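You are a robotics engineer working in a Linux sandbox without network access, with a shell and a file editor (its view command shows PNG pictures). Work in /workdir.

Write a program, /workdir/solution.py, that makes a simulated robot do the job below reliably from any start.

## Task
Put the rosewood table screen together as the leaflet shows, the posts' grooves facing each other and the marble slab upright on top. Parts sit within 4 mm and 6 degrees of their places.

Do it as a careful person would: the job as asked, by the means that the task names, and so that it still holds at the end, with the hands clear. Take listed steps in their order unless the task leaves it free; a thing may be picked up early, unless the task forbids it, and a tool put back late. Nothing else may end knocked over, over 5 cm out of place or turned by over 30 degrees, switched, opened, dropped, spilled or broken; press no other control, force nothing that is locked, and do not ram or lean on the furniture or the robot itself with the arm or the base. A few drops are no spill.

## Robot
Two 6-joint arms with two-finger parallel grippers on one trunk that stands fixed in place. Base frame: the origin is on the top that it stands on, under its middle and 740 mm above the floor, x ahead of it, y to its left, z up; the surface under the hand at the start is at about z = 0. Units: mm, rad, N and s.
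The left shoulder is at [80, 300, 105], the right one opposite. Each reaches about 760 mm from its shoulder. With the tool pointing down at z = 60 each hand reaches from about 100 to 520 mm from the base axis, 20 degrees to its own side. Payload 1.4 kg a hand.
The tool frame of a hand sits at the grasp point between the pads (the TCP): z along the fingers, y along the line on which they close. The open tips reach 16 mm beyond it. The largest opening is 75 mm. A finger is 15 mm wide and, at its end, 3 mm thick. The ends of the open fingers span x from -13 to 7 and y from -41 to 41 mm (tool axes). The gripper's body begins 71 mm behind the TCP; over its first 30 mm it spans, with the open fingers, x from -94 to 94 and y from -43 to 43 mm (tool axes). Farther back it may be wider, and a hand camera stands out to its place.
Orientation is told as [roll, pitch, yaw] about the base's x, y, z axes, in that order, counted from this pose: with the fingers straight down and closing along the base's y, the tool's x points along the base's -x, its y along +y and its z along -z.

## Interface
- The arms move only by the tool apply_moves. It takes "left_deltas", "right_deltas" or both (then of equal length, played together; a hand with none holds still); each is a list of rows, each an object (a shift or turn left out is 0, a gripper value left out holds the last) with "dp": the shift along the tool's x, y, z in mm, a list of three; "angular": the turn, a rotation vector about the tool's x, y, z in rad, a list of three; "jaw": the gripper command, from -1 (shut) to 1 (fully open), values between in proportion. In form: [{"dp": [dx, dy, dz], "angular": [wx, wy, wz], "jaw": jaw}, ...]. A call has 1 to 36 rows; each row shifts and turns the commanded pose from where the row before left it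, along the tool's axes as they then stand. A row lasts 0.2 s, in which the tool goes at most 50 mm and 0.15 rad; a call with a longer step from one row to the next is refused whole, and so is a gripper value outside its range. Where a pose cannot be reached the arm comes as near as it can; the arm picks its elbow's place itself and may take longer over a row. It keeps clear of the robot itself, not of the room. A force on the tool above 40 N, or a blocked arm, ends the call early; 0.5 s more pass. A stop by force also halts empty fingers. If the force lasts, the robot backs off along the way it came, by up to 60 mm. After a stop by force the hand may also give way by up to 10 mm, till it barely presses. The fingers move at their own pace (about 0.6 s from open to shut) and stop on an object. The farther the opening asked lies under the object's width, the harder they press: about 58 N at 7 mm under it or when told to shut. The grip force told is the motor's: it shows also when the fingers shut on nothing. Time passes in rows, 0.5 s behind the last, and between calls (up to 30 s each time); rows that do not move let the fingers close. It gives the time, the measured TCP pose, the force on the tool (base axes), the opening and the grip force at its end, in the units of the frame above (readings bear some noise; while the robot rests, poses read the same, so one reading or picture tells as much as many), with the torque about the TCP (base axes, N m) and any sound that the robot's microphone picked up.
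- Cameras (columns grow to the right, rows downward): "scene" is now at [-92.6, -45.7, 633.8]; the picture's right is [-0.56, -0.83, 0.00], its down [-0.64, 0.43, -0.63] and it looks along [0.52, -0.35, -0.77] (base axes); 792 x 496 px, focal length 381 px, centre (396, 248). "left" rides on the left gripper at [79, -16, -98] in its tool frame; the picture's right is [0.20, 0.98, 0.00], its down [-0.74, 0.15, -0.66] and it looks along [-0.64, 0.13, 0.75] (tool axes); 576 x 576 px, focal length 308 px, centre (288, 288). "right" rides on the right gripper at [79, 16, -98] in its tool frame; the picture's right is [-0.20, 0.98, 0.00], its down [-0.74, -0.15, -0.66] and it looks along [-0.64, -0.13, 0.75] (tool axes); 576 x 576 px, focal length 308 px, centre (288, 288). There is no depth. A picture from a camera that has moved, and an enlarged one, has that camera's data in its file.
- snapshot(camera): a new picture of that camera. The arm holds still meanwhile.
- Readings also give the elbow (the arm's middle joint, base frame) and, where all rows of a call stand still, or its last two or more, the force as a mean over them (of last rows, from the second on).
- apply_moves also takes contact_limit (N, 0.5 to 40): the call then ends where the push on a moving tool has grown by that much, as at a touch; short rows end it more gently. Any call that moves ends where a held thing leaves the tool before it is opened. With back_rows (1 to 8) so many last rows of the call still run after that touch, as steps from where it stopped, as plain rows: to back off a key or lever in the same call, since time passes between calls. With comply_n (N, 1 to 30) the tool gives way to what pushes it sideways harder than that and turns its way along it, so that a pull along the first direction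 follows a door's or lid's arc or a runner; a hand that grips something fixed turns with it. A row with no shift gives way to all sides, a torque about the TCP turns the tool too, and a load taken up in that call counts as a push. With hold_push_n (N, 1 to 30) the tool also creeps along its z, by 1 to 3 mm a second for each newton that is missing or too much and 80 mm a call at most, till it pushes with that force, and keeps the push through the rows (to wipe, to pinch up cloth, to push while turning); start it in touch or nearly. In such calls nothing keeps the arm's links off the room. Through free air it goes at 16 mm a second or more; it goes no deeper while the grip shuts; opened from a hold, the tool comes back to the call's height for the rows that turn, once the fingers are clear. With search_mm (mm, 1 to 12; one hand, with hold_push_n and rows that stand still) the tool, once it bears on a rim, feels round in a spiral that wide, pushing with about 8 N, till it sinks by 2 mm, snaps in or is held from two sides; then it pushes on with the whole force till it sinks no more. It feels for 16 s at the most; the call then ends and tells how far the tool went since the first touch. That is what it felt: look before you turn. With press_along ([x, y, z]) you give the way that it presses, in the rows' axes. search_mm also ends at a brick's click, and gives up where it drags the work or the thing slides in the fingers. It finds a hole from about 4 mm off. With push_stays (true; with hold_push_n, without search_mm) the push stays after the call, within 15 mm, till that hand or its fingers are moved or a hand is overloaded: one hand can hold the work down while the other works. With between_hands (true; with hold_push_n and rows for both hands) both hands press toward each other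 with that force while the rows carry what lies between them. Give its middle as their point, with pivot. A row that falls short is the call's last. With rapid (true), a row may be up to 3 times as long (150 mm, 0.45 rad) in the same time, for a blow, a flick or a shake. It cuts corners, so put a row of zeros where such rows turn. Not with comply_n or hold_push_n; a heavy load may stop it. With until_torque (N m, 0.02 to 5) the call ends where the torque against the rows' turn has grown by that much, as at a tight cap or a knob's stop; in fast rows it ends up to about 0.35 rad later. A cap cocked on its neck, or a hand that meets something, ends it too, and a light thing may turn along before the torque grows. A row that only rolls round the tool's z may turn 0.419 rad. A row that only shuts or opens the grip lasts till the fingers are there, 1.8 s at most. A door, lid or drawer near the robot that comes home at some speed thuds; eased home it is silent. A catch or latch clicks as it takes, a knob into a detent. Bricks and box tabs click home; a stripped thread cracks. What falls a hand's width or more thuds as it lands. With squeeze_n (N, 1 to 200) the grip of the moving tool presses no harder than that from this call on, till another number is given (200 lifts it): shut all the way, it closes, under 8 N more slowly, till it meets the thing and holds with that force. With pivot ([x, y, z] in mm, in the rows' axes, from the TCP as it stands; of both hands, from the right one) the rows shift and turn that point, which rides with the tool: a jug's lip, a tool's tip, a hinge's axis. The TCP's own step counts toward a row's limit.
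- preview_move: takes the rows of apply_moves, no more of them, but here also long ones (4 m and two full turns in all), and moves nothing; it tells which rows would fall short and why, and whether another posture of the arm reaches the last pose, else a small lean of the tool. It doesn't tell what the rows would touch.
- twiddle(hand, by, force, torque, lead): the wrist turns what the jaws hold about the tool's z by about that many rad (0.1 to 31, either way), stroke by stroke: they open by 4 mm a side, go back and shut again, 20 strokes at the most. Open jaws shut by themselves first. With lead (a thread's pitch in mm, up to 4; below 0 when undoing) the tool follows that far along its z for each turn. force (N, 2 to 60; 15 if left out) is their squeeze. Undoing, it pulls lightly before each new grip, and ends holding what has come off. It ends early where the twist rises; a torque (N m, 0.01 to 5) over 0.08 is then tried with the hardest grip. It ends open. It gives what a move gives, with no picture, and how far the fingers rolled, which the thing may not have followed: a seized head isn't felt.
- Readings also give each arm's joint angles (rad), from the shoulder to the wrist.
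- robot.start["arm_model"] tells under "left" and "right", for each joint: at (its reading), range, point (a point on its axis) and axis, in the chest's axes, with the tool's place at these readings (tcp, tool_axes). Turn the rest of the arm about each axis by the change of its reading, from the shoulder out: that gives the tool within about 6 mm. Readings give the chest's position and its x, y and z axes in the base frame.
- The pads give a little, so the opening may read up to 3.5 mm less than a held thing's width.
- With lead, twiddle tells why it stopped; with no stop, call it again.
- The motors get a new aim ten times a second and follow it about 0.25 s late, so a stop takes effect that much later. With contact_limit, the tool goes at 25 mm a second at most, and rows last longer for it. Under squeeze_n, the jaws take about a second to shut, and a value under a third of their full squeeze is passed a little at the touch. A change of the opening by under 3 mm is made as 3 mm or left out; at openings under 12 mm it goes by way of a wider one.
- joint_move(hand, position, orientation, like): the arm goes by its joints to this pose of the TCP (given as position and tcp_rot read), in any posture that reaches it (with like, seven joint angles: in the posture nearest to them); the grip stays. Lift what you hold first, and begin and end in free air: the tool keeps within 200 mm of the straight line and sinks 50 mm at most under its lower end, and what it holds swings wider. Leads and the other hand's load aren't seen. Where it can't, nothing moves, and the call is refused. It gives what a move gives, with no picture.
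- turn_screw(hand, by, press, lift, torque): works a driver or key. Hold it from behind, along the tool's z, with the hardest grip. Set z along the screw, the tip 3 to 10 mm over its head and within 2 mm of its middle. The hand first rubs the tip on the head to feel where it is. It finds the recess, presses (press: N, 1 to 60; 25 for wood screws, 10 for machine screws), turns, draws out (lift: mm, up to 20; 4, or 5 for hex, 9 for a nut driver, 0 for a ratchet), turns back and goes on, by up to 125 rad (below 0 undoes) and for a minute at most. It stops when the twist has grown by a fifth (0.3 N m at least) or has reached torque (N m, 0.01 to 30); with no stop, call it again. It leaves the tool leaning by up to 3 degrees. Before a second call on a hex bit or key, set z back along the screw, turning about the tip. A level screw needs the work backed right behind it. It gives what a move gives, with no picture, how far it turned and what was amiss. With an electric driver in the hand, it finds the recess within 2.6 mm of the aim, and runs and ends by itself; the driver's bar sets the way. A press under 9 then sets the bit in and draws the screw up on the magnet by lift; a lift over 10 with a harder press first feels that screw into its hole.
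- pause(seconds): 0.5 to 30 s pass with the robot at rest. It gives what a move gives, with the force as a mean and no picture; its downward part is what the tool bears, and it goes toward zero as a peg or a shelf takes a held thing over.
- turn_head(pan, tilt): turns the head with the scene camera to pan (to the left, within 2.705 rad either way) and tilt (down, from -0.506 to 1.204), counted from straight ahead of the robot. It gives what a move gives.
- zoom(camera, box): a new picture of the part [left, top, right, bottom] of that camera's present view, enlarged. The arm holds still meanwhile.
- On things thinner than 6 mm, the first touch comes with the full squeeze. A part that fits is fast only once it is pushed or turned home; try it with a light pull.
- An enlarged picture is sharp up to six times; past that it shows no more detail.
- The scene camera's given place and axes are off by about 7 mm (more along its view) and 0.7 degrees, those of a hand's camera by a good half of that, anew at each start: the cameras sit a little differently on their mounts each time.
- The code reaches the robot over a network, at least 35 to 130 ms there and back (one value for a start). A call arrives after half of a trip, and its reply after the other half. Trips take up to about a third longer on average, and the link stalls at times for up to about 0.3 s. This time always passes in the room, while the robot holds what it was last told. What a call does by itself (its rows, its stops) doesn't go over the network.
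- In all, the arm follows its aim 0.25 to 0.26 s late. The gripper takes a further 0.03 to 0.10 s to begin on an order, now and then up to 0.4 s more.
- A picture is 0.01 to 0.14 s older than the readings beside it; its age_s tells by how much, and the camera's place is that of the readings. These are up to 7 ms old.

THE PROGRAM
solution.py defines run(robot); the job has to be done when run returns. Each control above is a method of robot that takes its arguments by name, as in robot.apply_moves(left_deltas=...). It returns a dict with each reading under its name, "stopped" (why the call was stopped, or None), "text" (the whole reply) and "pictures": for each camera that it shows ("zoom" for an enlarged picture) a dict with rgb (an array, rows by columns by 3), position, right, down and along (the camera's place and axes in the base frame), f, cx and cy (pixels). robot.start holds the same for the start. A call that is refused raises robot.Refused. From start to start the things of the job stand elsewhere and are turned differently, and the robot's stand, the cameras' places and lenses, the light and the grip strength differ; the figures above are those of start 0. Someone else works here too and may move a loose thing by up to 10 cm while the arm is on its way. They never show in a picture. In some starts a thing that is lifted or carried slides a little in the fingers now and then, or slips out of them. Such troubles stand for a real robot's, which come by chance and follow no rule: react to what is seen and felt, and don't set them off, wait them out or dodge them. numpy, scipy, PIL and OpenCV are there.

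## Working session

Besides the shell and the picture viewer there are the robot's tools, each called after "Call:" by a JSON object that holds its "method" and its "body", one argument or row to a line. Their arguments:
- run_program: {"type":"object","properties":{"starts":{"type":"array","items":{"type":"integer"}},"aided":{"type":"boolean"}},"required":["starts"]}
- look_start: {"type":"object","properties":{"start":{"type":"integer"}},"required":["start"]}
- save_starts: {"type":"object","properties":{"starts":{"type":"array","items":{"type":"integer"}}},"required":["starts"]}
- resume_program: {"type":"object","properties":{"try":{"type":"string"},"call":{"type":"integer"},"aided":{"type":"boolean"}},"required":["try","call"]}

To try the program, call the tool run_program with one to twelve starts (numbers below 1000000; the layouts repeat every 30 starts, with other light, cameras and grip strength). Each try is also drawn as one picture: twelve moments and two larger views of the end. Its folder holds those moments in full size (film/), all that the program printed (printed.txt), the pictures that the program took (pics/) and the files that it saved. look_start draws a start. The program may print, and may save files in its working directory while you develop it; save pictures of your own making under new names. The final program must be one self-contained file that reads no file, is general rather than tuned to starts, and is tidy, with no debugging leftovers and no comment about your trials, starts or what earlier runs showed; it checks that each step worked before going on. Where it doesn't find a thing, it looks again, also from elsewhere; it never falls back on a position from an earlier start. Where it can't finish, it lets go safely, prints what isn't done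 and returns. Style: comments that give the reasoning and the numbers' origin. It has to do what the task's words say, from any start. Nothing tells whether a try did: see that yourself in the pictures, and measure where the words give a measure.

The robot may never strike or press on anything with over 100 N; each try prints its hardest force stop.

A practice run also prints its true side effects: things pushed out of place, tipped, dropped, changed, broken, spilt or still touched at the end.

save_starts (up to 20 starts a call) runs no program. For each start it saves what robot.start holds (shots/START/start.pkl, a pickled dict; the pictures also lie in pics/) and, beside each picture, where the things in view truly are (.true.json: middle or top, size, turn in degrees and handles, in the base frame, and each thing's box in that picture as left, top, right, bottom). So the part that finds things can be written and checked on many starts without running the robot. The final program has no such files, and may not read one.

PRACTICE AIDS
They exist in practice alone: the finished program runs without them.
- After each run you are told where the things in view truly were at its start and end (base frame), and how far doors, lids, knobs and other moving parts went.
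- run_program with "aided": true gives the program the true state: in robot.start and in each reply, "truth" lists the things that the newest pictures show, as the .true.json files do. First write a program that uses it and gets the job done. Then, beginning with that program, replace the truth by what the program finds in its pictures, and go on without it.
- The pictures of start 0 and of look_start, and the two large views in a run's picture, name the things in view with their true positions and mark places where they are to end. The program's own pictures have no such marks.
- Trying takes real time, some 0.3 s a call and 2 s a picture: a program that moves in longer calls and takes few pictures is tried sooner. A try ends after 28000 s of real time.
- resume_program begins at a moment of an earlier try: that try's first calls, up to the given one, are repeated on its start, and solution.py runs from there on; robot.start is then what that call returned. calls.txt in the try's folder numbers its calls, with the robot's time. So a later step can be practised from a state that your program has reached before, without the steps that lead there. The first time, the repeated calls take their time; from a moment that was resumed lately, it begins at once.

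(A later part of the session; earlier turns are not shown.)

```bash
cd /workdir/src; cat j_job.py
```

```text
# ---------------------------------------------------------------------------------------------
# The job
# ---------------------------------------------------------------------------------------------

PRACTICE_VIEWS = 6
PUSH = 2.5             # N; enough to overcome the joints' friction and slide down a chamfer
RUB_RADII = (1.6, 2.2, 3.0, 3.0, 4.0, 5.0)
# A bar has under 1 mm of play lengthwise, so it goes in one end first: slanted, and moved aside
# so that the shoulder is clear of the post while the tenon is still over the groove.
SLANT, ASIDE = 3.5 * DEG, 2.2
LEAN = spread([0.15, 0.15, 0.05], np.array([0.7, 0.7, 1.2]))    # of a post in its mortise
SEATED = 3.0, 4.5 * DEG    # three quarters of what the task allows
MOST_STEPS, MOST_TROUBLES = 45, 12

# A place for a part: its pose in the parent's frame, how far above that it is let go, and the
# ways from there into free air for the laden hand and for the open one.
Spot = namedtuple('Spot', 'parent pose drop laden_way open_way')
# A stretch of the way down: poses of the hand, the leading point in the tool frame, and how far
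# that point may be left above its goal.
Stage = namedtuple('Stage', 'way point allowed')


class Job:
    def __init__(self, robot):
        self.robot, self.belief = robot, Belief()
        self.arms = {side: Arm(robot, self.belief, side) for side in SIDES}
        self.eyes = Eyes(robot, self.belief, self.arms)
        self.room = self.working = None
        self.practised, self.failed = set(), []
        self.steps = self.stand_moves = self.troubles = 0

    # ----- Getting about

    def space(self, side):
        return self.room.space(side, bodies_of(self.belief.scene()))

    def skin(self, side):
        """The hand as it is now, with what it holds."""
        held = [apply(self.belief.local[name], shape_of(name).skin) for name in self.belief.family(side)[1:]]
        return np.vstack([hand_skin(side, round(self.arms[side].opening())), *held])

    def go(self, side, q):
        if not self.arms[side].travel(self.space(side), q, self.skin(side), (ROOMY, 12.0, 6.0)):
            raise Trouble(f'the {side} arm finds no free way')

    def use(self, side):
        """Only one arm is out at a time."""
        if self.working not in (None, side):
            self.go(self.working, self.room.parked[self.working])
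        self.working = side

    def wake(self):
        """Draw both arms in, out of the head camera's way."""
        parked, reach = {}, []
        for side, arm in self.arms.items():
            start = arm.joints()
            parked[side] = np.r_[start[0], PARKED[1:]]
            reach += [apply(pose, body.corners) for q in (start, parked[side])
                      for body, pose in NOMINAL[side].bodies(q, WIDEST)]
            # Up first: the hand may start right behind the slab.
            arm.swing([start - [0, 0.3, 0, 0, 0, 0], parked[side]])
            self.eyes.mount(side)
        self.room = Room(self.belief, parked, np.vstack(reach))

    def withdraw(self):
        """From wherever the working arm is: set down what it holds, back out and draw it in."""
        if self.working is None:
            return
        side, belief = self.working, self.belief
        arm = self.arms[side]
        for name in belief.family(side)[1:]:
            if arm.opening() > 3.0:
                lowest = self.eyes.corners([name])[:, 2].min()
                self.lower(arm, descent(shift(z=-lowest) @ arm.pose(), np.zeros(3), lowest))
            self.eyes.forget(name)
        belief.load[side] = NO_LOAD
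        if arm.squeezing:
            arm.set_opening(min(arm.opening() + 12, WIDEST))
        self.back_out(arm)
        self.use(None)

    def back_out(self, arm):
        hand = arm.pose()
        way = self.space(arm.side).way_out(hand, self.skin(arm.side))
        arm.line(shift(z=40) @ hand if way is None else along(way, hand), 5.0)

    # ----- Finding things

    def take_stock(self):
        """Check what is known and find what is missing: with the head's camera, then with a hand's."""
        self.eyes.review()
        self.eyes.survey()
        if 'stand' in self.belief.parent or 'holder' in self.belief.parent:
            self.room.widen(self.belief.scene())
            self.look_round()
        if self.eyes.lacking():
            raise Trouble(f"not found: {', '.join(self.eyes.lacking())}")
        self.room.widen(self.belief.scene())

    def look_round(self):
        """Look into the head camera's blind spots, beginning near the things that are known."""
        table = np.mgrid[0:600:30, -630:631:30, 5:6].reshape(3, -1).T.astype(float)
        table = table[inside(self.room.limits, table)]
        middle = self.belief.pose('stand' if 'stand' in self.belief.parent else 'holder')[:3, 3]
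        worth = np.exp(-np.linalg.norm(table - middle, axis=1) / 200) * (0.1 + self.eyes.hidden(table))
        for _ in range(6):
            if not self.eyes.lacking():
                return
            options = []
            for side in SIDES:
                q = self.free_postures(side)
                merit = self.eyes.in_sight(side, q, table) @ worth
                options.append((merit.max(), side, q[np.argsort(-merit)]))
            _, side, q = max(options, key=lambda option: option[0])
            self.peek(side, q)
            worth[self.eyes.in_sight(side, self.arms[side].joints()[None], table)[0]] *= 0.25

    def free_postures(self, side):
        """Random postures with the hand pointing down and so clear that the arm's errors do not matter."""
        random, space, found = np.random.default_rng(self.troubles), self.space(side), []
        for _ in range(15):
            q = random.uniform(JOINT_LOW + 0.2, JOINT_HIGH - 0.2, (10000, 6))
            tools = NOMINAL[side].tool(q)
            q = q[(tools[:, 2, 2] < -0.4) & (np.abs(tools[:, 2, 3] - 180) < 80)
                  & (np.abs(NOMINAL[side].joints(tools) - q).max(1) < 1e-6)]
            found.append(q[space.fits(q, hand_skin(side, WIDEST)[::9], 45.0)])
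        return np.vstack(found)

    def peek(self, side, postures):
        """Look from the first of the postures that the arm can get to."""
        self.use(side)
        space = self.space(side)
        if any(self.arms[side].travel(space, q, hand_skin(side, WIDEST), (35.0, ROOMY)) for q in postures[:20]):
            self.eyes.glance(side)

    def practise(self, side):
        """Look at the stand or the holder from very different postures, to learn the arm's errors."""
        q = self.free_postures(side)
        marks = np.array([self.belief.pose(name)[:3, 3] + 20 * UP for name in ('stand', 'holder')])
        q = q[self.eyes.in_sight(side, q, marks).any(1)]
        chosen = [WORKING_POSTURE]
        for _ in range(min(PRACTICE_VIEWS, len(q))):
            chosen.append(q[np.min([np.linalg.norm(q - other, axis=1) for other in chosen], 0).argmax()])
        del chosen[0]
        while chosen:
            here = self.arms[side].joints()
            nearest = chosen.pop(np.argmin([np.linalg.norm(here - other) for other in chosen]))
            self.peek(side, q[np.argsort(np.linalg.norm(q - nearest, axis=1))])
        self.practised.add(side)

    def must_see(self, side, names, extras=()):
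        """Look with the hand's camera; what is not there, nor for the head's camera, is lost."""
        for name, seen in self.eyes.look(side, [*extras, *names]).items():
            if seen is False and name in names and not self.eyes.look('scene', [name])[name]:
                if self.belief.parent[name] != side:
                    self.eyes.forget(name)
                raise Trouble(f'the {name} is not where it was')

    # ----- Handling

    def grip(self, move, spot):
        name, side, grasp = move[:3]
        arm, belief = self.arms[side], self.belief
        names = [spot.parent, name] if spot.parent else [name]
        on_part, way = inverse(belief.pose(name)) @ move.hand, spot.open_way

        def hand(back=0.0):
            return shift(*back * unit(way[0])) @ belief.pose(name) @ on_part

        arm.set_opening(grasp.opening)
        self.go(side, arm.joints_for(along(way, hand())[-1]))
        self.must_see(side, names)
        arm.line([*along(way, hand())[-2::-1], hand(22.0)], 10.0)
        self.must_see(side, names)
        arm.settle(hand(RUN_UP), way[0], 1.2)
        arm.line(hand())
        if np.linalg.norm(arm.miss(hand())) > 2.0:
            arm.learn(hand())
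            arm.line(hand())
        arm.set_opening(0.0)
        if not holds(arm, grasp):
            raise Trouble(f'the grip on the {name} is {arm.opening():.0f} mm wide')
        # The pads have centred the thing and squared it up.
        off = untwist(inverse(arm.pose()) @ belief.pose(name) @ grasp.pose)
        belief.put(name, side, twist(off * [1, 0, 1, 0, 1, 0]) @ inverse(grasp.pose), spread(0.1, 0.1))
        belief.loosen(name, 0.25 * self.eyes.freedom(name))

    def lift(self, move, spot):
        """Take the held part straight up out of the spot, and on into free air."""
        name, side = move[:2]
        arm, belief = self.arms[side], self.belief
        belief.load[side] = WEIGHTS[kind_of(name)], belief.local[name][:3] @ [*shape_of(name).centre, 1]
        entry = entry_of(name, belief.pose(spot.parent) @ spot.pose, spot.parent == 'stand')
        start, way = arm.pose(), belief.pose(name)[:3, Z] if spot.parent == 'holder' else UP    # it may lean there
        lifted = shift(*way * (max(entry[2, 3] - belief.pose(name)[2, 3], 0) + 3)) @ start
        arm.line([start, lifted])
        if spot.parent == 'stand' and self.eyes.has_risen('stand'):
            arm.line(start)
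            self.let_go(move, spot)
            raise Trouble(f'the {name} sticks in the stand')
        arm.line(along(spot.laden_way, lifted), 8.0)
        self.must_see(side, [name])

    def rub(self, arm, hand, point, reach):
        """Rub a part that has stopped short round its place, with a light push straight down.

        The rows of `reach` are the half axes of an ellipse and a twist, each as (x, y, degrees).
        """
        here = shift(z=-arm.miss(hand, point)[2]) @ hand
        angles, middle = np.linspace(0, 3 * np.pi, 16), shift(*here[:3] @ [*point, 1])
        ease = np.minimum(1, np.minimum(angles, angles[::-1]) / 1.5)
        x, y, yaw = ease * (np.c_[np.cos(angles), np.sin(angles), np.sin(angles * 5 / 3)] @ reach).T
        arm.line(shift(x, y) @ middle @ turn(Z, yaw * DEG) @ inverse(middle) @ here, CREEP, PUSH, point)

    def lower(self, arm, stages, rubs=()):
        """Creep down through the stages, rubbing where the part stops short; tells whether it got through."""
        rubs = list(rubs)
        for way, point, allowed in stages:
            arm.line(way)
            while -arm.miss(way[-1], point)[2] > allowed:
                if not rubs:
                    return False
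                self.rub(arm, way[-1], point, rubs.pop(0))
        return True

    def way_down(self, name, spot):
        """The hand's pose over a spot, the stages from there, and the rubs that may help, as now believed."""
        belief, kind = self.belief, kind_of(name)
        goal, held = belief.pose(spot.parent) @ spot.pose, belief.local[name]
        hand = goal @ inverse(held)
        mouth = {None: 0.0, 'holder': SLOT_DEPTH, 'stand': TRAVEL.get(kind)}[spot.parent]
        foot = apply(inverse(hand), np.r_[goal[:2, 3], apply(goal, shape_of(name).corners)[:, 2].min()][None])[0]
        if spot.parent != 'stand' or kind not in BARS:
            stages = [Stage([shift(z=mouth - 5.5) @ hand], foot, 3.0)] if spot.parent else []
            rubs = [radius * np.diag([1, 1, 1.3]) for radius in RUB_RADII if spot.parent]
            return shift(z=mouth + HOVER) @ hand, stages + descent(hand, foot, mouth - 5.5), rubs
        # The posts may lean a little, so the bar is lined up with the mouths of their grooves.
        ends = np.array([(inverse(goal) @ belief.pose(post) @ [POST_X - GROOVE_X, 0, POST_LENGTH, 1])[:2]
                         for post in self.posts()])
        span = ends[0] - ends[1]
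        mouths = goal @ shift(*ends.mean(0), mouth) @ turn(Z, np.arctan(span[1] / span[0]))
        near = np.sign(inverse(held)[0, 0])    # the end on the camera's side goes first
        aside, rise = near * (ASIDE + max(GROOVE_X - abs(span[0]) / 2, 0)), TENON_X * SLANT
        over, first, across, second = (mouths @ shift(x, 0, z) @ turn(Y, near * SLANT) @ inverse(held) for x, z in (
            (-aside, rise + HOVER), (-aside, rise - 5), (aside, rise - 5), (aside, -rise - 5)))
        tips = apply(held, np.outer([near, -near], [TENON_X, 0, 0]))
        stages = [Stage([first], tips[0], 2.8), Stage([across, second], tips[1], 2.8),
                  Stage([mouths @ shift(z=-18) @ inverse(held)], foot, 5.0)]
        # Only across the bar, and wider than usual, as the posts go along for the first 2 mm.
        rubs = [np.outer([0, radius + 1.5, 0], goal[:3, 1]) for radius in RUB_RADII]
        return over, stages + descent(shift(z=spot.drop) @ hand, foot, mouth - 18 - spot.drop), rubs

    def posts(self):
        return [name for name in self.belief.family('stand') if kind_of(name) == 'post']

    def put(self, move, spot):
        """Carry the held part to a spot and let it down; tells whether it went home."""
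        name, side = move[:2]
        arm, belief = self.arms[side], self.belief
        names = [name, spot.parent] if spot.parent else [name]
        posts = self.posts() if spot.parent == 'stand' and kind_of(name) in BARS else []
        if posts:
            # Whatever has touched the posts may have tipped or righted them.
            for seat, post in self.progress()[0].items():
                if post in posts:
                    belief.put(post, 'stand', SEATS[seat], LEAN)
            self.eyes.look('scene', [*posts, 'stand'])

        def entry():
            pose = entry_of(name, belief.pose(spot.parent) @ spot.pose, spot.parent == 'stand')
            return pose @ inverse(belief.local[name])

        def line_up():
            over, stages, _ = self.way_down(name, spot)
            arm.settle(over, UP, 1.0 if spot.parent else 2.0, stages[0].point)

        self.go(side, arm.joints_for(along(spot.laden_way, entry())[-1]))
        self.must_see(side, names, posts)
        arm.line([*along(spot.laden_way, entry())[-2::-1], shift(z=6) @ entry()], 8.0)
        if spot.parent:
            self.must_see(side, names, posts)
            line_up()
            # The hand's camera judges distance along its view poorly; the head's looks across it.
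            self.eyes.look('scene', names)
        self.must_see(side, names, posts)
        line_up()
        return self.lower(arm, *self.way_down(name, spot)[1:])

    def let_go(self, move, spot):
        name, side, grasp = move[:3]
        arm, belief = self.arms[side], self.belief
        belief.load[side], end = NO_LOAD, arm.pose()
        arm.line(end)    # takes the push off
        belief.put(name, spot.parent, spot.pose, spread(0.2, 0.2))
        belief.loosen(name, 0.25 * self.eyes.freedom(name))
        arm.set_opening(grasp.opening)
        arm.line(shift(*20 * unit(spot.open_way[0])) @ end)
        arm.line(along(spot.open_way, end), 8.0)
        self.must_see(side, [spot.parent, name] if spot.parent else [name])

    def carry(self, move, source, target):
        """Take the held part to the target; if it will not go in, back to where it came from."""
        arm, at = self.arms[move.side], source
        for spot in (target, target, source):
            try:
                if at:
                    self.lift(move, at)
                else:
                    self.back_out(arm)
                at = None
                if spot.parent in (None, *self.belief.parent):
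                    at = spot
                    if self.put(move, spot):
                        break
                    print(f'The {move.name} does not go home.')
            except Trouble as trouble:
                if not holds(arm, move.grasp):
                    raise
                print(f'Trouble: {trouble}.')
                at = None
        else:
            raise Trouble(f'the {move.name} can be put nowhere')
        self.let_go(move, spot)
        if spot is source:
            raise Trouble(f'the {move.name} had to be put back')

    def drag(self, move, target):
        """Slide the stand with its parts to the target."""
        arm, belief = self.arms[move.side], self.belief
        start = belief.pose('stand')
        way = np.concatenate([start[None], straight(start, target.pose, 20, 0.1)]) @ inverse(belief.local['stand'])
        try:
            arm.line(np.concatenate([shift(z=1) @ way, way[-1:]]), 6.0)
        finally:
            pose = belief.pose('stand')
            pose = shift(*pose[:2, 3]) @ turn(Z, np.arctan2(pose[1, 0], pose[0, 0]))
            belief.put('stand', None, pose, on_table('stand', pose, 4, 3))
        self.let_go(move, target._replace(pose=pose))

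    # ----- The whole

    def progress(self):
        """Which part stands in which seat, and which of these seats are done."""
        standing, filled = {}, set()
        for name in self.belief.family('stand')[1:]:
            pose, kind = self.belief.local[name], kind_of(name)
            seat = min((seat for seat in SEATS if kind_of(seat) == kind), key=lambda seat: gap(SEATS[seat], pose)[0])
            standing[seat] = name
            if any(np.less(gap(SEATS[seat] @ symmetry, pose), SEATED).all() for symmetry in SYMMETRIES[kind]):
                filled.add(seat)
        return standing, filled

    def undone(self):
        return [seat for seat in SEATS if seat not in self.progress()[1]]

    def step(self):
        """Plan the next move from what is believed now, and make it."""
        belief, (standing, filled) = self.belief, self.progress()
        self.steps += 1
        move = Planner(self.room, belief.scene(), standing, filled, self.failed).next_move(self.stand_moves < 4)
        if move is None:
            raise Trouble('no way is found to go on')
        self.use(move.side)
        if move.side not in self.practised:
            return self.practise(move.side)
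        origin, parent = belief.parent[move.name], 'stand' if move.seat else None
        source = Spot(origin, inverse(belief.pose(origin)) @ move.hand @ inverse(move.grasp.pose), 0, *move.ways[1::-1])
        target = Spot(parent, inverse(belief.pose(parent)) @ move.goal, move.drop, *move.ways[2:])
        self.stand_moves += move.name == 'stand'
        # A grasp that has led to trouble costs more the next time.
        self.failed.append((move.name, move.side, move.grasp))
        self.grip(move, source)
        if move.name == 'stand' and standing:
            self.drag(move, target)
        else:
            self.carry(move, source, target)
        self.failed.pop()

    def work(self):
        """Step by step; after any trouble, and at the end, draw back and see how things stand."""
        while self.troubles < MOST_TROUBLES:
            try:
                self.withdraw()
                self.take_stock()
                if not self.undone() or self.steps >= MOST_STEPS:
                    return
                while self.undone() and self.steps < MOST_STEPS:
                    self.step()
            except (Trouble, self.robot.Refused) as trouble:
                self.troubles += 1
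                print(f'Trouble: {trouble}.')


def along(way, pose):
    """The pose moved to each corner of a way."""
    return shift(*way.T) @ pose


def descent(hand, point, height):
    """Stages from this height down to a pose of the hand, and a little beyond.

    The arm is so soft that an aim even a whole stage below a touch presses with under 10 N.
    """
    heights = np.linspace(height, -2.5, int(max(height + 2.5, 0) / 15) + 2)[1:]
    return [Stage([shift(z=z) @ hand], point, 5.0) for z in heights]


def holds(arm, grasp):
    """The pads give by up to 3.5 mm."""
    return -3.5 < arm.opening() - grasp.width < 2.0


def run(robot):
    job = Job(robot)
    try:
        job.wake()
        job.work()
        job.withdraw()
    except Trouble as trouble:
        print(f'Trouble: {trouble}.')
    print(f"Not done: {', '.join(job.undone())}." if job.undone() else 'The screen is put together.')
```

```bash
cd /workdir/src; sed -n 1,300p g_plan.py
```

```text
# ---------------------------------------------------------------------------------------------
# Where an arm has room
# ---------------------------------------------------------------------------------------------

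TIGHT = 2.5            # least clearance of a hand that creeps, guided by a close look
ROOMY = 18.0           # clearance on the way: a moving arm trails its aim and cuts corners
SLACK_NOW, SLACK_LATER = 0.07, 0.13    # rad to spare in the joints, now and for later steps
WALL = 3000.0


def prisms_of(bodies):
    """Outline from above and height of each solid."""
    solids = [apply(pose, solid) for body, pose in bodies for solid in body.solids]
    return [(cv2.convexHull(solid[:, :2].astype(np.float32))[:, 0], solid[:, 2].max()) for solid in solids]


def bodies_of(scene, without=()):
    return [(shape_of(name), pose) for name, pose in scene.items() if name not in without]


def open_skin(side, grasp):
    return hand_skin(side, grasp.opening)


def laden_skin(side, grasp, name):
    return np.vstack([hand_skin(side, grasp.width), apply(inverse(grasp.pose), shape_of(name).skin)])


class Space:
    """Obstacles as a relief with 1 mm cells.  Nothing here overhangs, so up is always free.

    `terraces` are nested outlines with the height that is to be kept inside them; outside the
    first there is wall.  `arm` is the linkage that is to move among the obstacles.
    """

    def __init__(self, prisms, terraces=(), arm=None):
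        self.prisms, self.terraces, self.arm = sorted(prisms, key=lambda prism: prism[1]), terraces, arm
        outlines = np.vstack([outline for outline, _ in terraces or prisms])
        self.origin = outlines.min(0) - 45
        self.size = (outlines.max(0) + 45 - self.origin).astype(int)
        self.reliefs = {}

    def relief(self, margin):
        """Heights in tenths of a millimetre, grown by the margin."""
        if margin not in self.reliefs:
            heights = np.full(self.size[::-1], 10 * (WALL if self.terraces else -WALL), np.int16)
            for outline, top in self.terraces:
                cv2.fillConvexPoly(heights, (outline - self.origin).astype(np.int32), 10 * (top + margin))
            for outline, top in self.prisms:
                outline = np.round((outline - self.origin) * 8).astype(np.int32)
                cv2.fillConvexPoly(heights, outline, 10 * float(top + margin), shift=3)
                cv2.polylines(heights, [outline], True, 10 * float(top + margin), int(2 * margin), shift=3)
            self.reliefs[margin] = heights
        return self.reliefs[margin]

    def clear(self, points, margin, table=True):
        """Whether all points (along the last axis but one) keep the margin, also from the table."""
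        x = np.clip(points[..., 0] + (0.5 - self.origin[0]), 0, self.size[0] - 1).astype(int)
        y = np.clip(points[..., 1] + (0.5 - self.origin[1]), 0, self.size[1] - 1).astype(int)
        heights = self.relief(margin)[y, x] / 10
        return (points[..., 2] > (np.maximum(heights, margin) if table else heights)).all(-1)

    def tightness(self, side, grasp, hand):
        """Cost of how near the hand, shut or open, comes to anything."""
        skin = apply(hand, np.vstack([hand_skin(side, grasp.width), open_skin(side, grasp)]))
        cost = np.inf
        for margin, then in ((TIGHT, 3.0), (4.0, 1.0), (6.5, 0.0)):
            if skin[:, 2].min() < TIGHT or not self.clear(skin, margin, table=False):
                break
            cost = then
        return cost

    def fits(self, q, skin, margin, table=True):
        """Whether the arm, with these points on its tool, is in reach and clear, for each row of q."""
        good = slack(q) > 0.03
        links = self.arm.links(q[good])
        arm = np.concatenate([apply(links[link], LINKS[link].skin[::3]) for link in (2, 3)], 1)
        good[good] = self.clear(apply(links[-1], skin), margin, table) & self.clear(arm, max(margin, ROOMY))
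        return good

    def strain(self, hands, rise, least):
        """Cost of reaching each of these tool poses and of rising from it; infinite if impossible."""
        spare = np.minimum(*(slack(self.arm.joints(shift(z=z) @ hands)) for z in (0, rise)))
        far = np.linalg.norm(hands[..., :2, 3] - self.arm.base[:2, 3], axis=-1)
        # Far out the arm is softer and less exact.  Keeping to one arm saves getting to know the other.
        cost = 20 * np.maximum(0.28 - spare, 0) + np.maximum(far - 420, 0) / 80 + 0.5 * (self.arm.side == 'left')
        return np.where(spare > least, cost, np.inf)

    def reach(self, grasp, poses, rise, least, margin):
        """Cost of holding a part at each of many poses; the check of the clearance is coarse."""
        hands = poses @ grasp.pose
        cost = self.strain(hands, rise, least)
        good = np.isfinite(cost)
        skin = open_skin(self.arm.side, grasp)[::17]
        good[good] = self.fits(self.arm.joints(hands[good]), skin, margin, table=False)
        return np.where(good, cost + grasp.cost, np.inf)

    def way_out(self, hand, skin):
        """Shifts to the corners of a way from a tight spot into free air, or None."""
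        way = self.straight_way(hand, skin)
        if way is not None:
            return way[None]
        if self.fits(self.arm.joints(shift(z=[4]) @ hand), skin, TIGHT - 0.5)[0]:
            for rise in (40 * UP, 64 * UP):
                way = self.straight_way(shift(*rise) @ hand, skin)
                if way is not None:
                    return np.array([rise, rise + way])
        return None

    def straight_way(self, hand, skin):
        """The shift along a short straight way into free air, or None."""
        # The fingers close along a level line, and slide off a part at right angles to it.
        level = apply(turn(Z, np.array([0, 4, 1, 3, 5, 7, 2, 6]) * np.pi / 4), np.cross(hand[None, :3, 1], UP))[:, 0]
        ways = [UP] + [unit(way + rise * UP) for rise in (1.5, 0.5, 0) for way in level]
        found = []
        for way in ways:
            steps = np.arange(1, 45)[:, None] * 4.0 * way
            q = self.arm.joints(shift(*steps.T) @ hand)
            for k in range(1, min([len(steps)] + [end for end, _ in found]), 2):
                if slack(q[k]) < 0.05 or not self.fits(q[k - 1:k + 1], skin, TIGHT - 0.5).all():
                    break
                if self.fits(q[k:k + 1], skin, ROOMY + 2)[0]:
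                    found.append((k - 8, steps[k]))    # a later way has to be 30 mm shorter to win
                    break
        return found[-1][1] if found else None

    def route(self, start, goal, skin, margin):
        """Joint angles of the corners of a free way, or None."""
        ends = [start, goal]
        raised = [self.arm.joints(shift(z=z) @ self.arm.tool(q)) for q in ends for z in (40, 90, 150)]
        reared = [q + share * (np.r_[q[0], PARKED[1:4], q[4:]] - q) for q in ends for share in (0.35, 0.7, 1)]
        nodes = ends + [q for q in raised + reared + [np.r_[q[0], PARKED[1:]] for q in ends] if slack(q) > 0.05]

        @functools.cache
        def free(i, j):
            way = self.arm.between(nodes[i], nodes[j], 12)
            return all(self.fits(way[k::4], skin, margin).all() for k in (2, 0, 1, 3))

        def length(path):
            return sum(np.linalg.norm((nodes[a] - nodes[b]) * [1, 1, 1, 0.6, 0.5, 0.3]) + 0.1
                       for a, b in zip(path, path[1:]))

        paths = [(0, *via, 1) for count in range(3) for via in itertools.permutations(range(2, len(nodes)), count)]
        for path in sorted(paths, key=length):
            if all(free(a, b) for a, b in zip(path, path[1:])):
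                return [nodes[k] for k in path[1:]]
        return None


def grown(points, margin):
    """Outline from above of the points, with a margin round it."""
    ring = margin * np.array([[np.cos(a), np.sin(a)] for a in np.arange(16) * np.pi / 8])
    return cv2.convexHull((points[:, None, :2] + ring).reshape(-1, 2).astype(np.float32))[:, 0]


def inside(outline, points):
    normals = (np.roll(outline, -1, 0) - outline)[:, ::-1] * [-1, 1]
    return (points[..., :2] @ normals.T >= (outline * normals).sum(1)).all(-1)


class Room:
    """What is not part of the job: the robot's fixed parts, the resting arm, other kits and walls."""

    def __init__(self, belief, parked, first_reach):
        self.belief, self.parked, self.first_reach = belief, parked, first_reach
        self.known = np.zeros((0, 3))
        self.limits = self.top = self.terraces = None

    def widen(self, scene):
        """Table and room are convex, so all is safe that lies between things known to be safe."""
        middle = np.mean([pose[:3, 3] for name, pose in scene.items() if kind_of(name) != 'leaflet'], 0)
        for name, pose in scene.items():
            if kind_of(name) != 'leaflet':
                self.known = np.vstack([self.known, apply(pose, shape_of(name).corners)])
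            elif abs(inverse(pose)[0] @ [*middle, 1]) < 340:    # not the leaflet of the next kit
                self.known = np.vstack([self.known, apply(pose, box((-210, 210), [0], [0]))])
        # The robot stands on the table, too.  The things lie well inside the table's rim.
        feet = np.clip(self.known, [30, -300, 0], [30, 300, 0])
        points = np.vstack([self.known, feet])
        self.top = grown(points, 45)
        self.limits = grown(np.vstack([grown(points, 170), grown(self.first_reach, 30)]), 0)
        # Beyond this kit's place stands another: small blocks nearby, a column farther off.
        self.terraces = [(self.limits, 150.0), (grown(points, 170), 40.0), (self.top, -WALL)]

    def spots(self, step):
        """A grid of poses on the table, within good reach of an arm."""
        places = np.mgrid[100:560:step, -640:640:step].reshape(2, -1).T
        away = np.min([np.linalg.norm(places - arm.base[:2, 3], axis=1) for arm in NOMINAL.values()], 0)
        places = places[inside(self.top, places) & (away < 440)]
        return (shift(*places.T)[:, None] @ turn(Z, np.arange(0, 360, 15) * DEG)).reshape(-1, 4, 4)

    def space(self, side, bodies):
        """The space for this arm, or for a thing on the table (side None)."""
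        resting = [piece for other in SIDES if side not in (None, other)
                   for piece in self.belief.linkage(other).bodies(self.parked[other], WIDEST)]
        return Space(prisms_of(bodies + resting + self.belief.fixed_bodies()), self.terraces,
                     side and self.belief.linkage(side))


# ---------------------------------------------------------------------------------------------
# Planning.  Costs are on one scale, on which an extra pick and place is ten.
# ---------------------------------------------------------------------------------------------

HOVER = 8.0            # height over the mouth of a seat at which a part is lined up
LIFT_OUT = SLOT_DEPTH + HOVER
EXTRA_MOVE = 10.0
# Degrees by which the hand may lean sideways, as the pads will square the part up: away from the
# slab, which stands right beside the panel, or toward a part at the limit of its reach.
LEANS = {'panel': (0, 5, -5, 7, -7, 9, -9), 'post': (0, 8, -8, 15, -15), 'rail': (0, 8, -8, 15, -15)}
OUT_OF_REACH = 35.0    # a seat for which the stand will have to be dragged, with its parts in it

# One pick and place.  `hand` is the tool's pose at the pick and `goal` the part's at the end, both
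# in the base frame; the part is let go `drop` above the goal, which lies in `seat`, if in any.
# `ways` lead into free air: from the pick, from the lifted part, from the entry and from the goal.
Move = namedtuple('Move', 'name side grasp hand goal seat drop ways', defaults=[None])
NO_MOVE = (np.inf, None)


def entry_of(name, pose, seated):
    """Where a part waits before it goes down to this pose; a bracket also keeps off its post."""
    kind = kind_of(name)
    if not seated:
        return shift(z=LIFT_OUT) @ pose
    return shift(z=TRAVEL[kind] + HOVER) @ pose @ shift(x=-4.0 * (kind == 'bracket'))


def frame_of(seats):
    """The stand with parts in these seats, in its own frame."""
    return Space(prisms_of(bodies_of({'stand': np.eye(4), **{seat: SEATS[seat] for seat in seats}})))


def free_ways(*ends):
    """The ways into free air from these (space, pose of the hand, skin); None if one is blocked."""
    ways = []
    for space, hand, skin in ends:
        ways.append(space.way_out(hand, skin))
        if ways[-1] is None:
            return None
    return ways


def cheapest(options):
    """Tuples that begin with a cost: the finite ones, cheapest first."""
    return sorted((option for option in options if np.isfinite(option[0])), key=lambda option: option[0])


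class Planner:
    """Finds the next move for one state of the work.

    `scene` has the poses of all things; `standing` tells which part stands in which seat, and
    `filled` which of these seats are done (a post may stand in its mortise but face wrongly).
    A way to hold a thing is a `key`, (side, number of the grasp); `failed` lists the
    (name, side, grasp) that have led to trouble.
    """

    def __init__(self, room, scene, standing, filled, failed):
        self.room, self.scene, self.standing, self.filled, self.failed = room, scene, standing, filled, failed
        self.assembly = frozenset(['stand', *standing.values()])
        self.low = frozenset(name for name in scene if kind_of(name) in ('post', 'rail')) - self.assembly
        self.spaces, self.known_picks, self.known_ways = {}, {}, {}
        self.to_fill = sorted((seat for seat in SEATS if seat not in filled), key=lambda seat: seat not in standing)
        # The leaflet's order is kept, but the seats of one kind may be filled in any order.
        self.next_seats = [seat for seat in self.to_fill if kind_of(seat) == kind_of(self.to_fill[0])]
        if self.to_fill[0] in standing:
            del self.next_seats[1:]

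    def moved(self, name, goal):
        """The planner for the same state with one thing elsewhere."""
        change, family = goal @ inverse(self.scene[name]), self.assembly if name == 'stand' else [name]
        scene = {other: change @ pose if other in family else pose for other, pose in self.scene.items()}
        return Planner(self.room, scene, self.standing, self.filled, self.failed)

    def space(self, side, without=frozenset()):
        if (side, without) not in self.spaces:
            self.spaces[side, without] = self.room.space(side, bodies_of(self.scene, without))
        return self.spaces[side, without]

    def parts_for(self, seat):
        if seat in self.standing:
            return [self.standing[seat]]
        return [name for name in self.scene if kind_of(name) == kind_of(seat) and name not in self.assembly]

    def gone_by(self, seat):
        """The things that will have left their present places by this seat's turn."""
        return frozenset(name for name in self.scene if kind_of(name) in ORDER[:ORDER.index(kind_of(seat))])

    def picks(self, name, gone=frozenset()):
        """{key: (cost, tool pose)} for taking a thing from where it is."""
        if (name, gone) in self.known_picks:
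            return self.known_picks[name, gone]
        found = self.known_picks[name, gone] = {}
        leans = np.array(LEANS.get(kind_of(name), [0]) if name not in self.assembly else [0])
        for side, (number, grasp) in itertools.product(SIDES, enumerate(GRASPS[kind_of(name)])):
            space, key = self.space(side, gone | {name}), (side, number)
            hand = self.scene[name] @ grasp.pose
            pads = shift(*(hand @ shift(z=10))[:3, 3]) @ turn(Z, np.arctan2(hand[1, 1], hand[0, 1]) - np.pi / 2)
            raised = shift(z=(grasp.opening / 2 + 4) * np.abs(leans) * DEG)    # the lower finger keeps its height
            hands = raised @ pads @ turn(X, leans * DEG) @ inverse(pads) @ hand
            costs = space.strain(hands, LIFT_OUT + 12, SLACK_NOW) + np.abs(leans) / 2
            costs += 4 * sum(tried[:2] == (name, side) and tried[2] is grasp for tried in self.failed)
```

```bash
cd /workdir/src; sed -n 301,540p g_plan.py; cat f_grasps.py
```

```text
            for cost, hand in cheapest(zip(costs, hands)):
                if cost < found.get(key, NO_MOVE)[0]:
                    cost += space.tightness(side, grasp, hand)
                    if cost < found.get(key, NO_MOVE)[0]:
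                        found[key] = cost, hand
        return found

    def rest_of(self, name):
        """How a thing can be set down on the table for a new grip; None if it cannot."""
        kind, pose = kind_of(name), self.scene[name]
        if kind not in RESTS or name in self.standing.values():
            return None
        # A post stays on the side it lies on: the fingers cannot get under it to roll it.
        return shift(*-(pose @ [*shape_of(name).centre, 1])[:2]) @ pose if kind == 'post' else RESTS[kind][0]

    def table_keys(self, name):
        """The ways to hold a thing that keep the hand off the table when it rests there."""
        rest = self.rest_of(name)
        return [(side, number) for side in SIDES for number, grasp in enumerate(GRASPS[kind_of(name)])
                if rest is not None and apply(rest @ grasp.pose, open_skin(side, grasp))[:, 2].min() > TIGHT]

    def beginnings(self, name, gone):
        """{key: rough cost} of getting a thing into the hand, at once or with a new grip."""
        costs = {key: cost for key, (cost, _) in self.picks(name, gone).items()}
        return {**{key: EXTRA_MOVE + 2 + min(costs.values(), default=np.inf) for key in self.table_keys(name)}, **costs}

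    def holds(self, seat, pose, present, stands, keys, least):
        """{key: (cost for each pose of the stand, drop)} for holding a part at a pose on the stand."""
        kind, frame, found = kind_of(seat), frame_of(present), {}
        for side, number in keys:
            grasp, space = GRASPS[kind][number], self.space(side, self.assembly | self.gone_by(seat) | self.low)
            # Between the posts the hand cannot always follow a panel or rail right down.
            for drop in range(0, 37 if kind in ('panel', 'rail') else 1, 4):
                end = shift(z=drop) @ pose
                tight = frame.tightness(side, grasp, end @ grasp.pose)
                if np.isfinite(tight):
                    cost = space.reach(grasp, stands @ end, TRAVEL[kind] + HOVER + 14 - drop, least, 100 * least)
                    found[side, number] = cost + tight + drop / 6, drop
                    break
        return found

    def endings(self, seat, present, stands, keys, least):
        """Options (cost for each pose of the stand, key, pose on the stand, drop) for a seat."""
        kind = kind_of(seat)
        poses = [(SEATS[seat] @ symmetry, 0.0) for symmetry in SYMMETRIES[kind]]
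        if kind == 'post' and seat not in self.standing:
            # A hand that has raised a post is on its groove's side, where the other post may be.
            # The tenon is square, so the post can be set in facing away and turned afterwards.
            tops = [(side, n) for side in SIDES for n, grasp in enumerate(GRASPS[kind]) if grasp.pose[2, 3] > 105]
            right = self.holds(seat, SEATS[seat], present, stands, tops, least)
            for wrong in SEATS[seat] @ turn(Z, np.array([90, -90, 180]) * DEG):
                twists = [cost + right[key][0] for key, (cost, _) in
                          self.holds(seat, wrong, present, stands, right, least).items()]
                if twists:
                    poses.append((wrong, EXTRA_MOVE + np.min(twists, 0)))
        return [(cost + extra, key, pose, drop) for pose, extra in poses
                for key, (cost, drop) in self.holds(seat, pose, present, stands, keys, least).items()]

    def ways_out(self, name, key):
        """The ways into free air from a pick, for the open hand and the laden one; None if blocked."""
        if (name, key) not in self.known_ways:
            side, grasp, hand = key[0], GRASPS[kind_of(name)][key[1]], self.picks(name)[key][1]
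            lifted = entry_of(name, hand @ inverse(grasp.pose), name in self.standing.values()) @ grasp.pose
            self.known_ways[name, key] = free_ways(
                (self.space(side), hand, open_skin(side, grasp)),
                (self.space(side, frozenset([name])), lifted, laden_skin(side, grasp, name)))
        return self.known_ways[name, key]

    def takeable(self, name, options, count):
        """The first few options (cost, key, ...) whose picks have a way out."""
        return itertools.islice((option for option in options if self.ways_out(name, option[1])), count)

    def first_passable(self, name, options, seat, helps=bool):
        """(cost, move) for the cheapest of the options (cost, key, goal, drop) that has free ways."""
        for cost, key, goal, drop in self.takeable(name, cheapest(options), 10):
            side, grasp, hand = key[0], GRASPS[kind_of(name)][key[1]], self.picks(name)[key][1]
            during, laden = self.space(side, frozenset([name])), laden_skin(side, grasp, name)
            after = self.room.space(side, bodies_of({**self.scene, name: goal}))
            entry = entry_of(name, goal, bool(seat)) @ grasp.pose
            ways_in = free_ways((during, entry, laden),
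                                (after, shift(z=drop) @ goal @ grasp.pose, open_skin(side, grasp)))
            if ways_in:
                move = Move(name, side, grasp, hand, goal, seat, drop, self.ways_out(name, key) + ways_in)
                lifted = entry_of(name, hand @ inverse(grasp.pose), name in self.standing.values()) @ grasp.pose
                start, end = (during.arm.joints(shift(*way[-1]) @ at) for way, at in zip(move.ways[1:3], (lifted, entry)))
                if during.route(start, end, laden[::5], 12.0) and helps(move):
                    return cost, move
        return NO_MOVE

    def is_free(self, name, poses, margin, without=frozenset()):
        """Whether the table is free for a thing at each of these poses."""
        skin = apply(poses, shape_of(name).skin[::5])
        return (self.space(None, without | {name}).clear(skin, margin, table=False)
                & inside(self.room.top, skin[:, ::5]).all(1))

    def at_table(self, name, key, poses):
        space = self.space(key[0], frozenset([name]))
        return space.reach(GRASPS[kind_of(name)][key[1]], poses, LIFT_OUT + 12, SLACK_LATER, 14.0)

    def lay(self, name, poses, then, helps=bool):
        """(cost, move) that sets a thing down at one of the poses; `then` is what follows on each."""
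        poses, then, options = poses[np.isfinite(then)], then[np.isfinite(then)], []
        keys = set(self.table_keys(name))
        picks = cheapest((cost, key) for key, (cost, _) in self.picks(name).items() if key in keys)
        for cost, key in self.takeable(name, picks, 12):
            costs = cost + self.at_table(name, key, poses) + then
            options += [(costs[k], key, poses[k], 0) for k in np.argsort(costs)[:8:4]]
        return self.first_passable(name, options, None, helps)

    def relay(self, name, worth, future, helps=bool):
        """(cost, move) that sets a thing down where it can be taken with a better grip.

        `worth` tells for each key what the rest costs; `future` is the planner for that time.
        """
        wanted = cheapest((worth.get(key, np.inf), key) for key in self.table_keys(name))[:12]
        if not wanted:
            return NO_MOVE
        poses = self.room.spots(30) @ self.rest_of(name)
        poses = poses[self.is_free(name, poses, 25.0) & future.is_free(name, poses, 25.0)]
        then = np.min([cost + future.at_table(name, key, poses) for cost, key in wanted], 0)
        far = np.linalg.norm(poses[:, :3, 3] - self.scene[name][:3, 3], axis=1)
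        return self.lay(name, poses, EXTRA_MOVE + then + far / 150, helps)

    def options_for(self, seat, present):
        """Options (cost, key, goal, drop) for a seat with the stand where it is, and the best for each key."""
        stand, names = self.scene['stand'], self.parts_for(seat)
        keys = {key for name in names for key in [*self.picks(name), *self.table_keys(name)]}
        options = cheapest((cost[0], key, stand @ pose, drop) for cost, key, pose, drop in
                           self.endings(seat, present, stand[None], sorted(keys), SLACK_NOW))
        return options, {key: cost for cost, key, _, _ in reversed(options)}

    def set_in(self, name, seat, options):
        """(cost, move) that takes a part straight to a seat by one of these options."""
        picks = self.picks(name)
        return self.first_passable(name, [(picks[key][0] + cost, key, *more)
                                          for cost, key, *more in options if key in picks], seat)

    def part_move(self):
        """The best move that brings a next part toward its seat with the stand where it is, or None."""
        tasks, seats = [], self.next_seats
        if not self.standing:
            # The bare stand is the same after half a turn; the order of its two seats matters.
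            seats = [seats[self.outlook(self.scene['stand'] @ BOTH_WAYS, SLACK_NOW + 0.02).argmin()]]
        for seat in seats:
            options, worth = self.options_for(seat, [other for other in self.standing if other != seat])
            tasks += [(options[0][0], name, seat, options, worth) for name in self.parts_for(seat) if options]
        best = NO_MOVE
        for least, name, seat, options, _ in cheapest(tasks):
            if least < best[0]:
                best = min(best, self.set_in(name, seat, options), key=lambda found: found[0])
        for least, name, seat, options, worth in cheapest(tasks):
            if least + 1.5 * EXTRA_MOVE < best[0]:
                cost, move = self.relay(name, worth, self,
                                        lambda move: self.moved(name, move.goal).set_in(name, seat, options)[1])
                if cost + 0.5 * EXTRA_MOVE < best[0]:
                    return move
        return best[1]

    def outlook(self, stands, least):
        """Cost of the rest of the job for each pose of the stand."""
        total, can_go_on, present = 0, False, list(self.filled)
        for seat in self.to_fill:
            starts = [self.beginnings(name, self.gone_by(seat)) for name in self.parts_for(seat)]
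            options = self.endings(seat, present, stands, sorted({key for start in starts for key in start}), least)
            # Any of the loose parts may be the one that is left for this seat.
            cost = np.mean([np.min([np.full(len(stands), OUT_OF_REACH)] + [start[key] + cost for cost, key, _, _ in options
                                                                          if key in start], 0) for start in starts], 0)
            total, present = total + cost, present + [seat]
            can_go_on |= (cost < OUT_OF_REACH) & (seat in self.next_seats[:4 if self.standing else 1])
        return np.where(can_go_on, total, np.inf)

    def better_places(self, go_on_here):
        """Poses for the stand that are worth the move, their costs, and the things that lie there."""
        here, stands = self.scene['stand'], self.room.spots(20)
        stands = stands[self.is_free('stand', stands, 14.0, self.assembly | self.low)]
        skin = apply(stands, SHAPES['stand'].skin[::5])
        blocks = {name: ~Space(prisms_of([(shape_of(name), self.scene[name])])).clear(skin, 14.0, table=False)
                  for name in self.low}
        offsets = inverse(here) @ stands
        effort = np.linalg.norm(offsets[:, :2, 3], axis=1) / 100 + np.abs(np.arctan2(offsets[:, 1, 0], offsets[:, 0, 0]))
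        costs = self.outlook(stands, SLACK_LATER) + EXTRA_MOVE * (1 + sum(blocks.values()))
        costs += effort * (4.0 if self.standing else 0.2)
        worthwhile = costs < (self.outlook(here @ BOTH_WAYS, SLACK_NOW + 0.02).min() if go_on_here else np.inf)
        order = np.argsort(costs)[:worthwhile.sum()]
        return stands[order], costs[order], [[name for name in blocks if blocks[name][k]] for k in order]

    def lift_stand(self, goal):
        """The first move that carries the bare stand to the goal, or None."""
        goals = goal @ BOTH_WAYS
        worth = {key: self.at_table('stand', key, goals).min() for key in self.table_keys('stand')}
        return self.lay('stand', goals, np.zeros(2))[1] or self.relay(
            'stand', worth, self, lambda move: self.moved('stand', move.goal).lay('stand', goals, np.zeros(2))[1])[1]

    def drag_stand(self, goal):
        """The first of at most three moves that drag the stand with its parts to the goal, or None."""
        start, frame = self.scene['stand'], Space(prisms_of(bodies_of({seat: SEATS[seat] for seat in self.standing})))
        way = np.concatenate([start[None], straight(start, goal, 10, 0.05)])
        if not self.is_free('stand', way[2:], 4.0, self.assembly).all():
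            return None
        legs = [(self.space(side, self.assembly).reach(grasp, way, 20.0, SLACK_NOW + 0.03, 8.0)
                 + frame.tightness(side, grasp, grasp.pose), side, grasp) for side in SIDES for grasp in DRAG_GRASPS]
        at, first = 0, None
        for _ in range(3):
            ends = [at + np.isinf(np.append(costs[at:], np.inf)).argmax() - 1 for costs, _, _ in legs]
            best = max(range(len(legs)), key=lambda k: (ends[k], -legs[k][0][at:ends[k] + 1].max(initial=0)))
            if ends[best] <= at:
                return None
            at, (_, side, grasp) = ends[best], legs[best]
            first = first or Move('stand', side, grasp, start @ grasp.pose, way[at], None, 0)
            if at == len(way) - 1:
                ways = free_ways(*((state.space(first.side), state.scene['stand'] @ first.grasp.pose, open_skin(*first[1:3]))
                                   for state in (self, self.moved('stand', first.goal))))
                return ways and first._replace(ways=[ways[0], None, None, ways[1]])
        return None

    def next_move(self, may_move_stand):
        """The best move now, or None.  Once it bears a part the stand is moved only if it has to be."""
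        move = self.part_move()
        if move and (self.standing or not may_move_stand):
            return move
        tried = []
        for goal, _, in_the_way in zip(*self.better_places(bool(move))):
            if len(tried) > 25:
                break
            if any(far < 25 and angle < 0.2 for far, angle in (gap(goal, other) for other in tried)):
                continue
            tried.append(goal)
            future = self.moved('stand', goal)
            if in_the_way:
                seat = next(seat for seat in self.to_fill if kind_of(seat) == kind_of(in_the_way[0]))
                first = self.relay(in_the_way[0], future.options_for(seat, list(self.filled))[1], future)[1]
            else:
                first = self.drag_stand(goal) if self.standing else self.lift_stand(goal)
            if first and (in_the_way or future.part_move()):
                return first
        return move


# ---------------------------------------------------------------------------------------------
# Ways to hold each part
# ---------------------------------------------------------------------------------------------

Grasp = namedtuple('Grasp', 'pose width opening cost')    # the tool's pose in the part's frame
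TIP_HALF = 9.5         # half the width of a fingertip
TIP_CLEAR = 3.3        # left between a fingertip and what the part lies on


def grasp_at(tip, azimuth, tilt, width, cost=0.0, roll=0):
    """Grasp with the middle of the fingertips at this point of the part."""
    # The thin parts stand close together in the holder, so the fingers open less for them.
    opening = width + (12 if width < 10 else 16)
    return Grasp(shift(*tip) @ leaning(azimuth, tilt, roll) @ shift(3.5, 0, -17), width, opening, cost)


def tip_height(floor, tilt):
    return floor + TIP_CLEAR + TIP_HALF * abs(np.sin(tilt * DEG))


def post_grasps():
    grasps = []
    for azimuth in (0, 90, 180, 270):
        half, width = (9, 20) if azimuth % 180 == 0 else (10, 18)
        # From the side: to raise a post that lies (the hand cannot be quite level over the
        # stand, hence the tilts below 90), or only to lay it down elsewhere.
        # The camera sees only up to 80 mm toward the tenon, and the mortise should be in view.
        sides = [(tilt, z, 0, max((z + 26) * np.sin(tilt * DEG) - 58, 0) / 4)
                 for tilt in (48, 55, 63, 72) for z in (34, 44, 55, 70)]
        sides += [(tilt, 55, roll, 1.0) for tilt in (90, 110) for roll in (0, 180)] + [(70, 55, 180, 1.0)]
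        for tilt, z, roll, cost in sides:
            # Where no table is in the way, the fingers reach right past the post for a firmer hold.
            for past, extra in [(-tip_height(-half, 90 - tilt), 0.5)] + [(12, 0)] * (tilt < 70 and z < 60):
                tip = turn(Z, azimuth * DEG)[:3, :3] @ [past, 0, z]
                grasps.append(grasp_at(tip, azimuth, tilt, width, cost + extra, roll))
        # From above: to turn a post that stands.
        for tilt in (12, 24, 36, 48):
            tip = turn(Z, azimuth * DEG)[:3, :3] @ [tilt / 5, 0, POST_LENGTH - 26]
            grasps.append(grasp_at(tip, azimuth, tilt, width, 0.5))
    return grasps


def bracket_grasps():
    """The fingers have to stay off the post, which is 1 mm from the straight edge.

    Either their sloping back edge is toward it, with the hand tilted so that this edge is
    upright, or their straight front edge is, with the camera above the post.  Where the holder
    allows neither, an upright hand takes the bracket out and stands it on the table; in the
    tightest spots the hand fits only sideways, and pinches the waist, whose edges are parallel.
    """
    return ([grasp_at((x, 0, z), 0, tilt, 8, (8 - x) / 5)
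             for tilt in (42, 48, 55) for x, z in ((8, 20), (8, 30), (3, 15))]
            + [grasp_at((4.5, 0, z), 180, tilt, 8, 0.5) for tilt in (-30, -20, -10, 0) for z in (20, 30)]
            + [grasp_at((7, 0, z), 0, tilt, 8) for tilt in (0, 12, 24, 34) for z in (20, 32)]
            + [grasp_at((6.2, 0, 21), azimuth, tilt, 23.6, 3.0) for azimuth in (90, 270) for tilt in (0, 15, 30)])


def bar_grasps(floor, width):
    """Panel and rail; held off the middle, the hand fits lower between the posts."""
    return [grasp_at((x, 0, tip_height(floor, tilt)), 0, tilt, width, abs(x) / 30)
            for tilt in (-15, 0, 8, 15, 22, 30, 40) for x in (-48, -36, -24, -12, 0)]


def stand_grasps():
    """By the middle of the beam, which is over its centre of mass."""
    return [grasp_at((0, 0, tip_height(5, tilt)), 0, tilt, 17.6, abs(tilt) / 30) for tilt in (-15, 0, 20, 35)]


def from_both_ends(grasps):
    return grasps + [grasp._replace(pose=HALF_TURN @ grasp.pose) for grasp in grasps]


GRASPS = {'post': post_grasps(), 'bracket': bracket_grasps(),
          'panel': from_both_ends(bar_grasps(HOLDER_TOP - SLOTS['panel'][2, 3], 8)),
          'rail': from_both_ends(bar_grasps(0, 18)),
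          # By the top of the frame, over its centre of mass; so high up the hand has to lean.
          'slab': from_both_ends([grasp_at((x, 0, SLAB_HEIGHT - 17), 0, tilt, 14, (12 - x) / 10)
                                  for x, tilt in ((12, 34), (12, 42), (12, 50), (12, 58), (-6, 70), (-10, 82))]),
          'stand': from_both_ends(stand_grasps())}
# With a post in it the stand is dragged by the end of a foot, or by the beam while there is room.
DRAG_GRASPS = GRASPS['stand'] + from_both_ends([grasp_at((x, -42, tip_height(1, tilt)), 90, tilt, 28, 2.0)
                                                for x in (-POST_X, POST_X) for tilt in (44, 52)])
```

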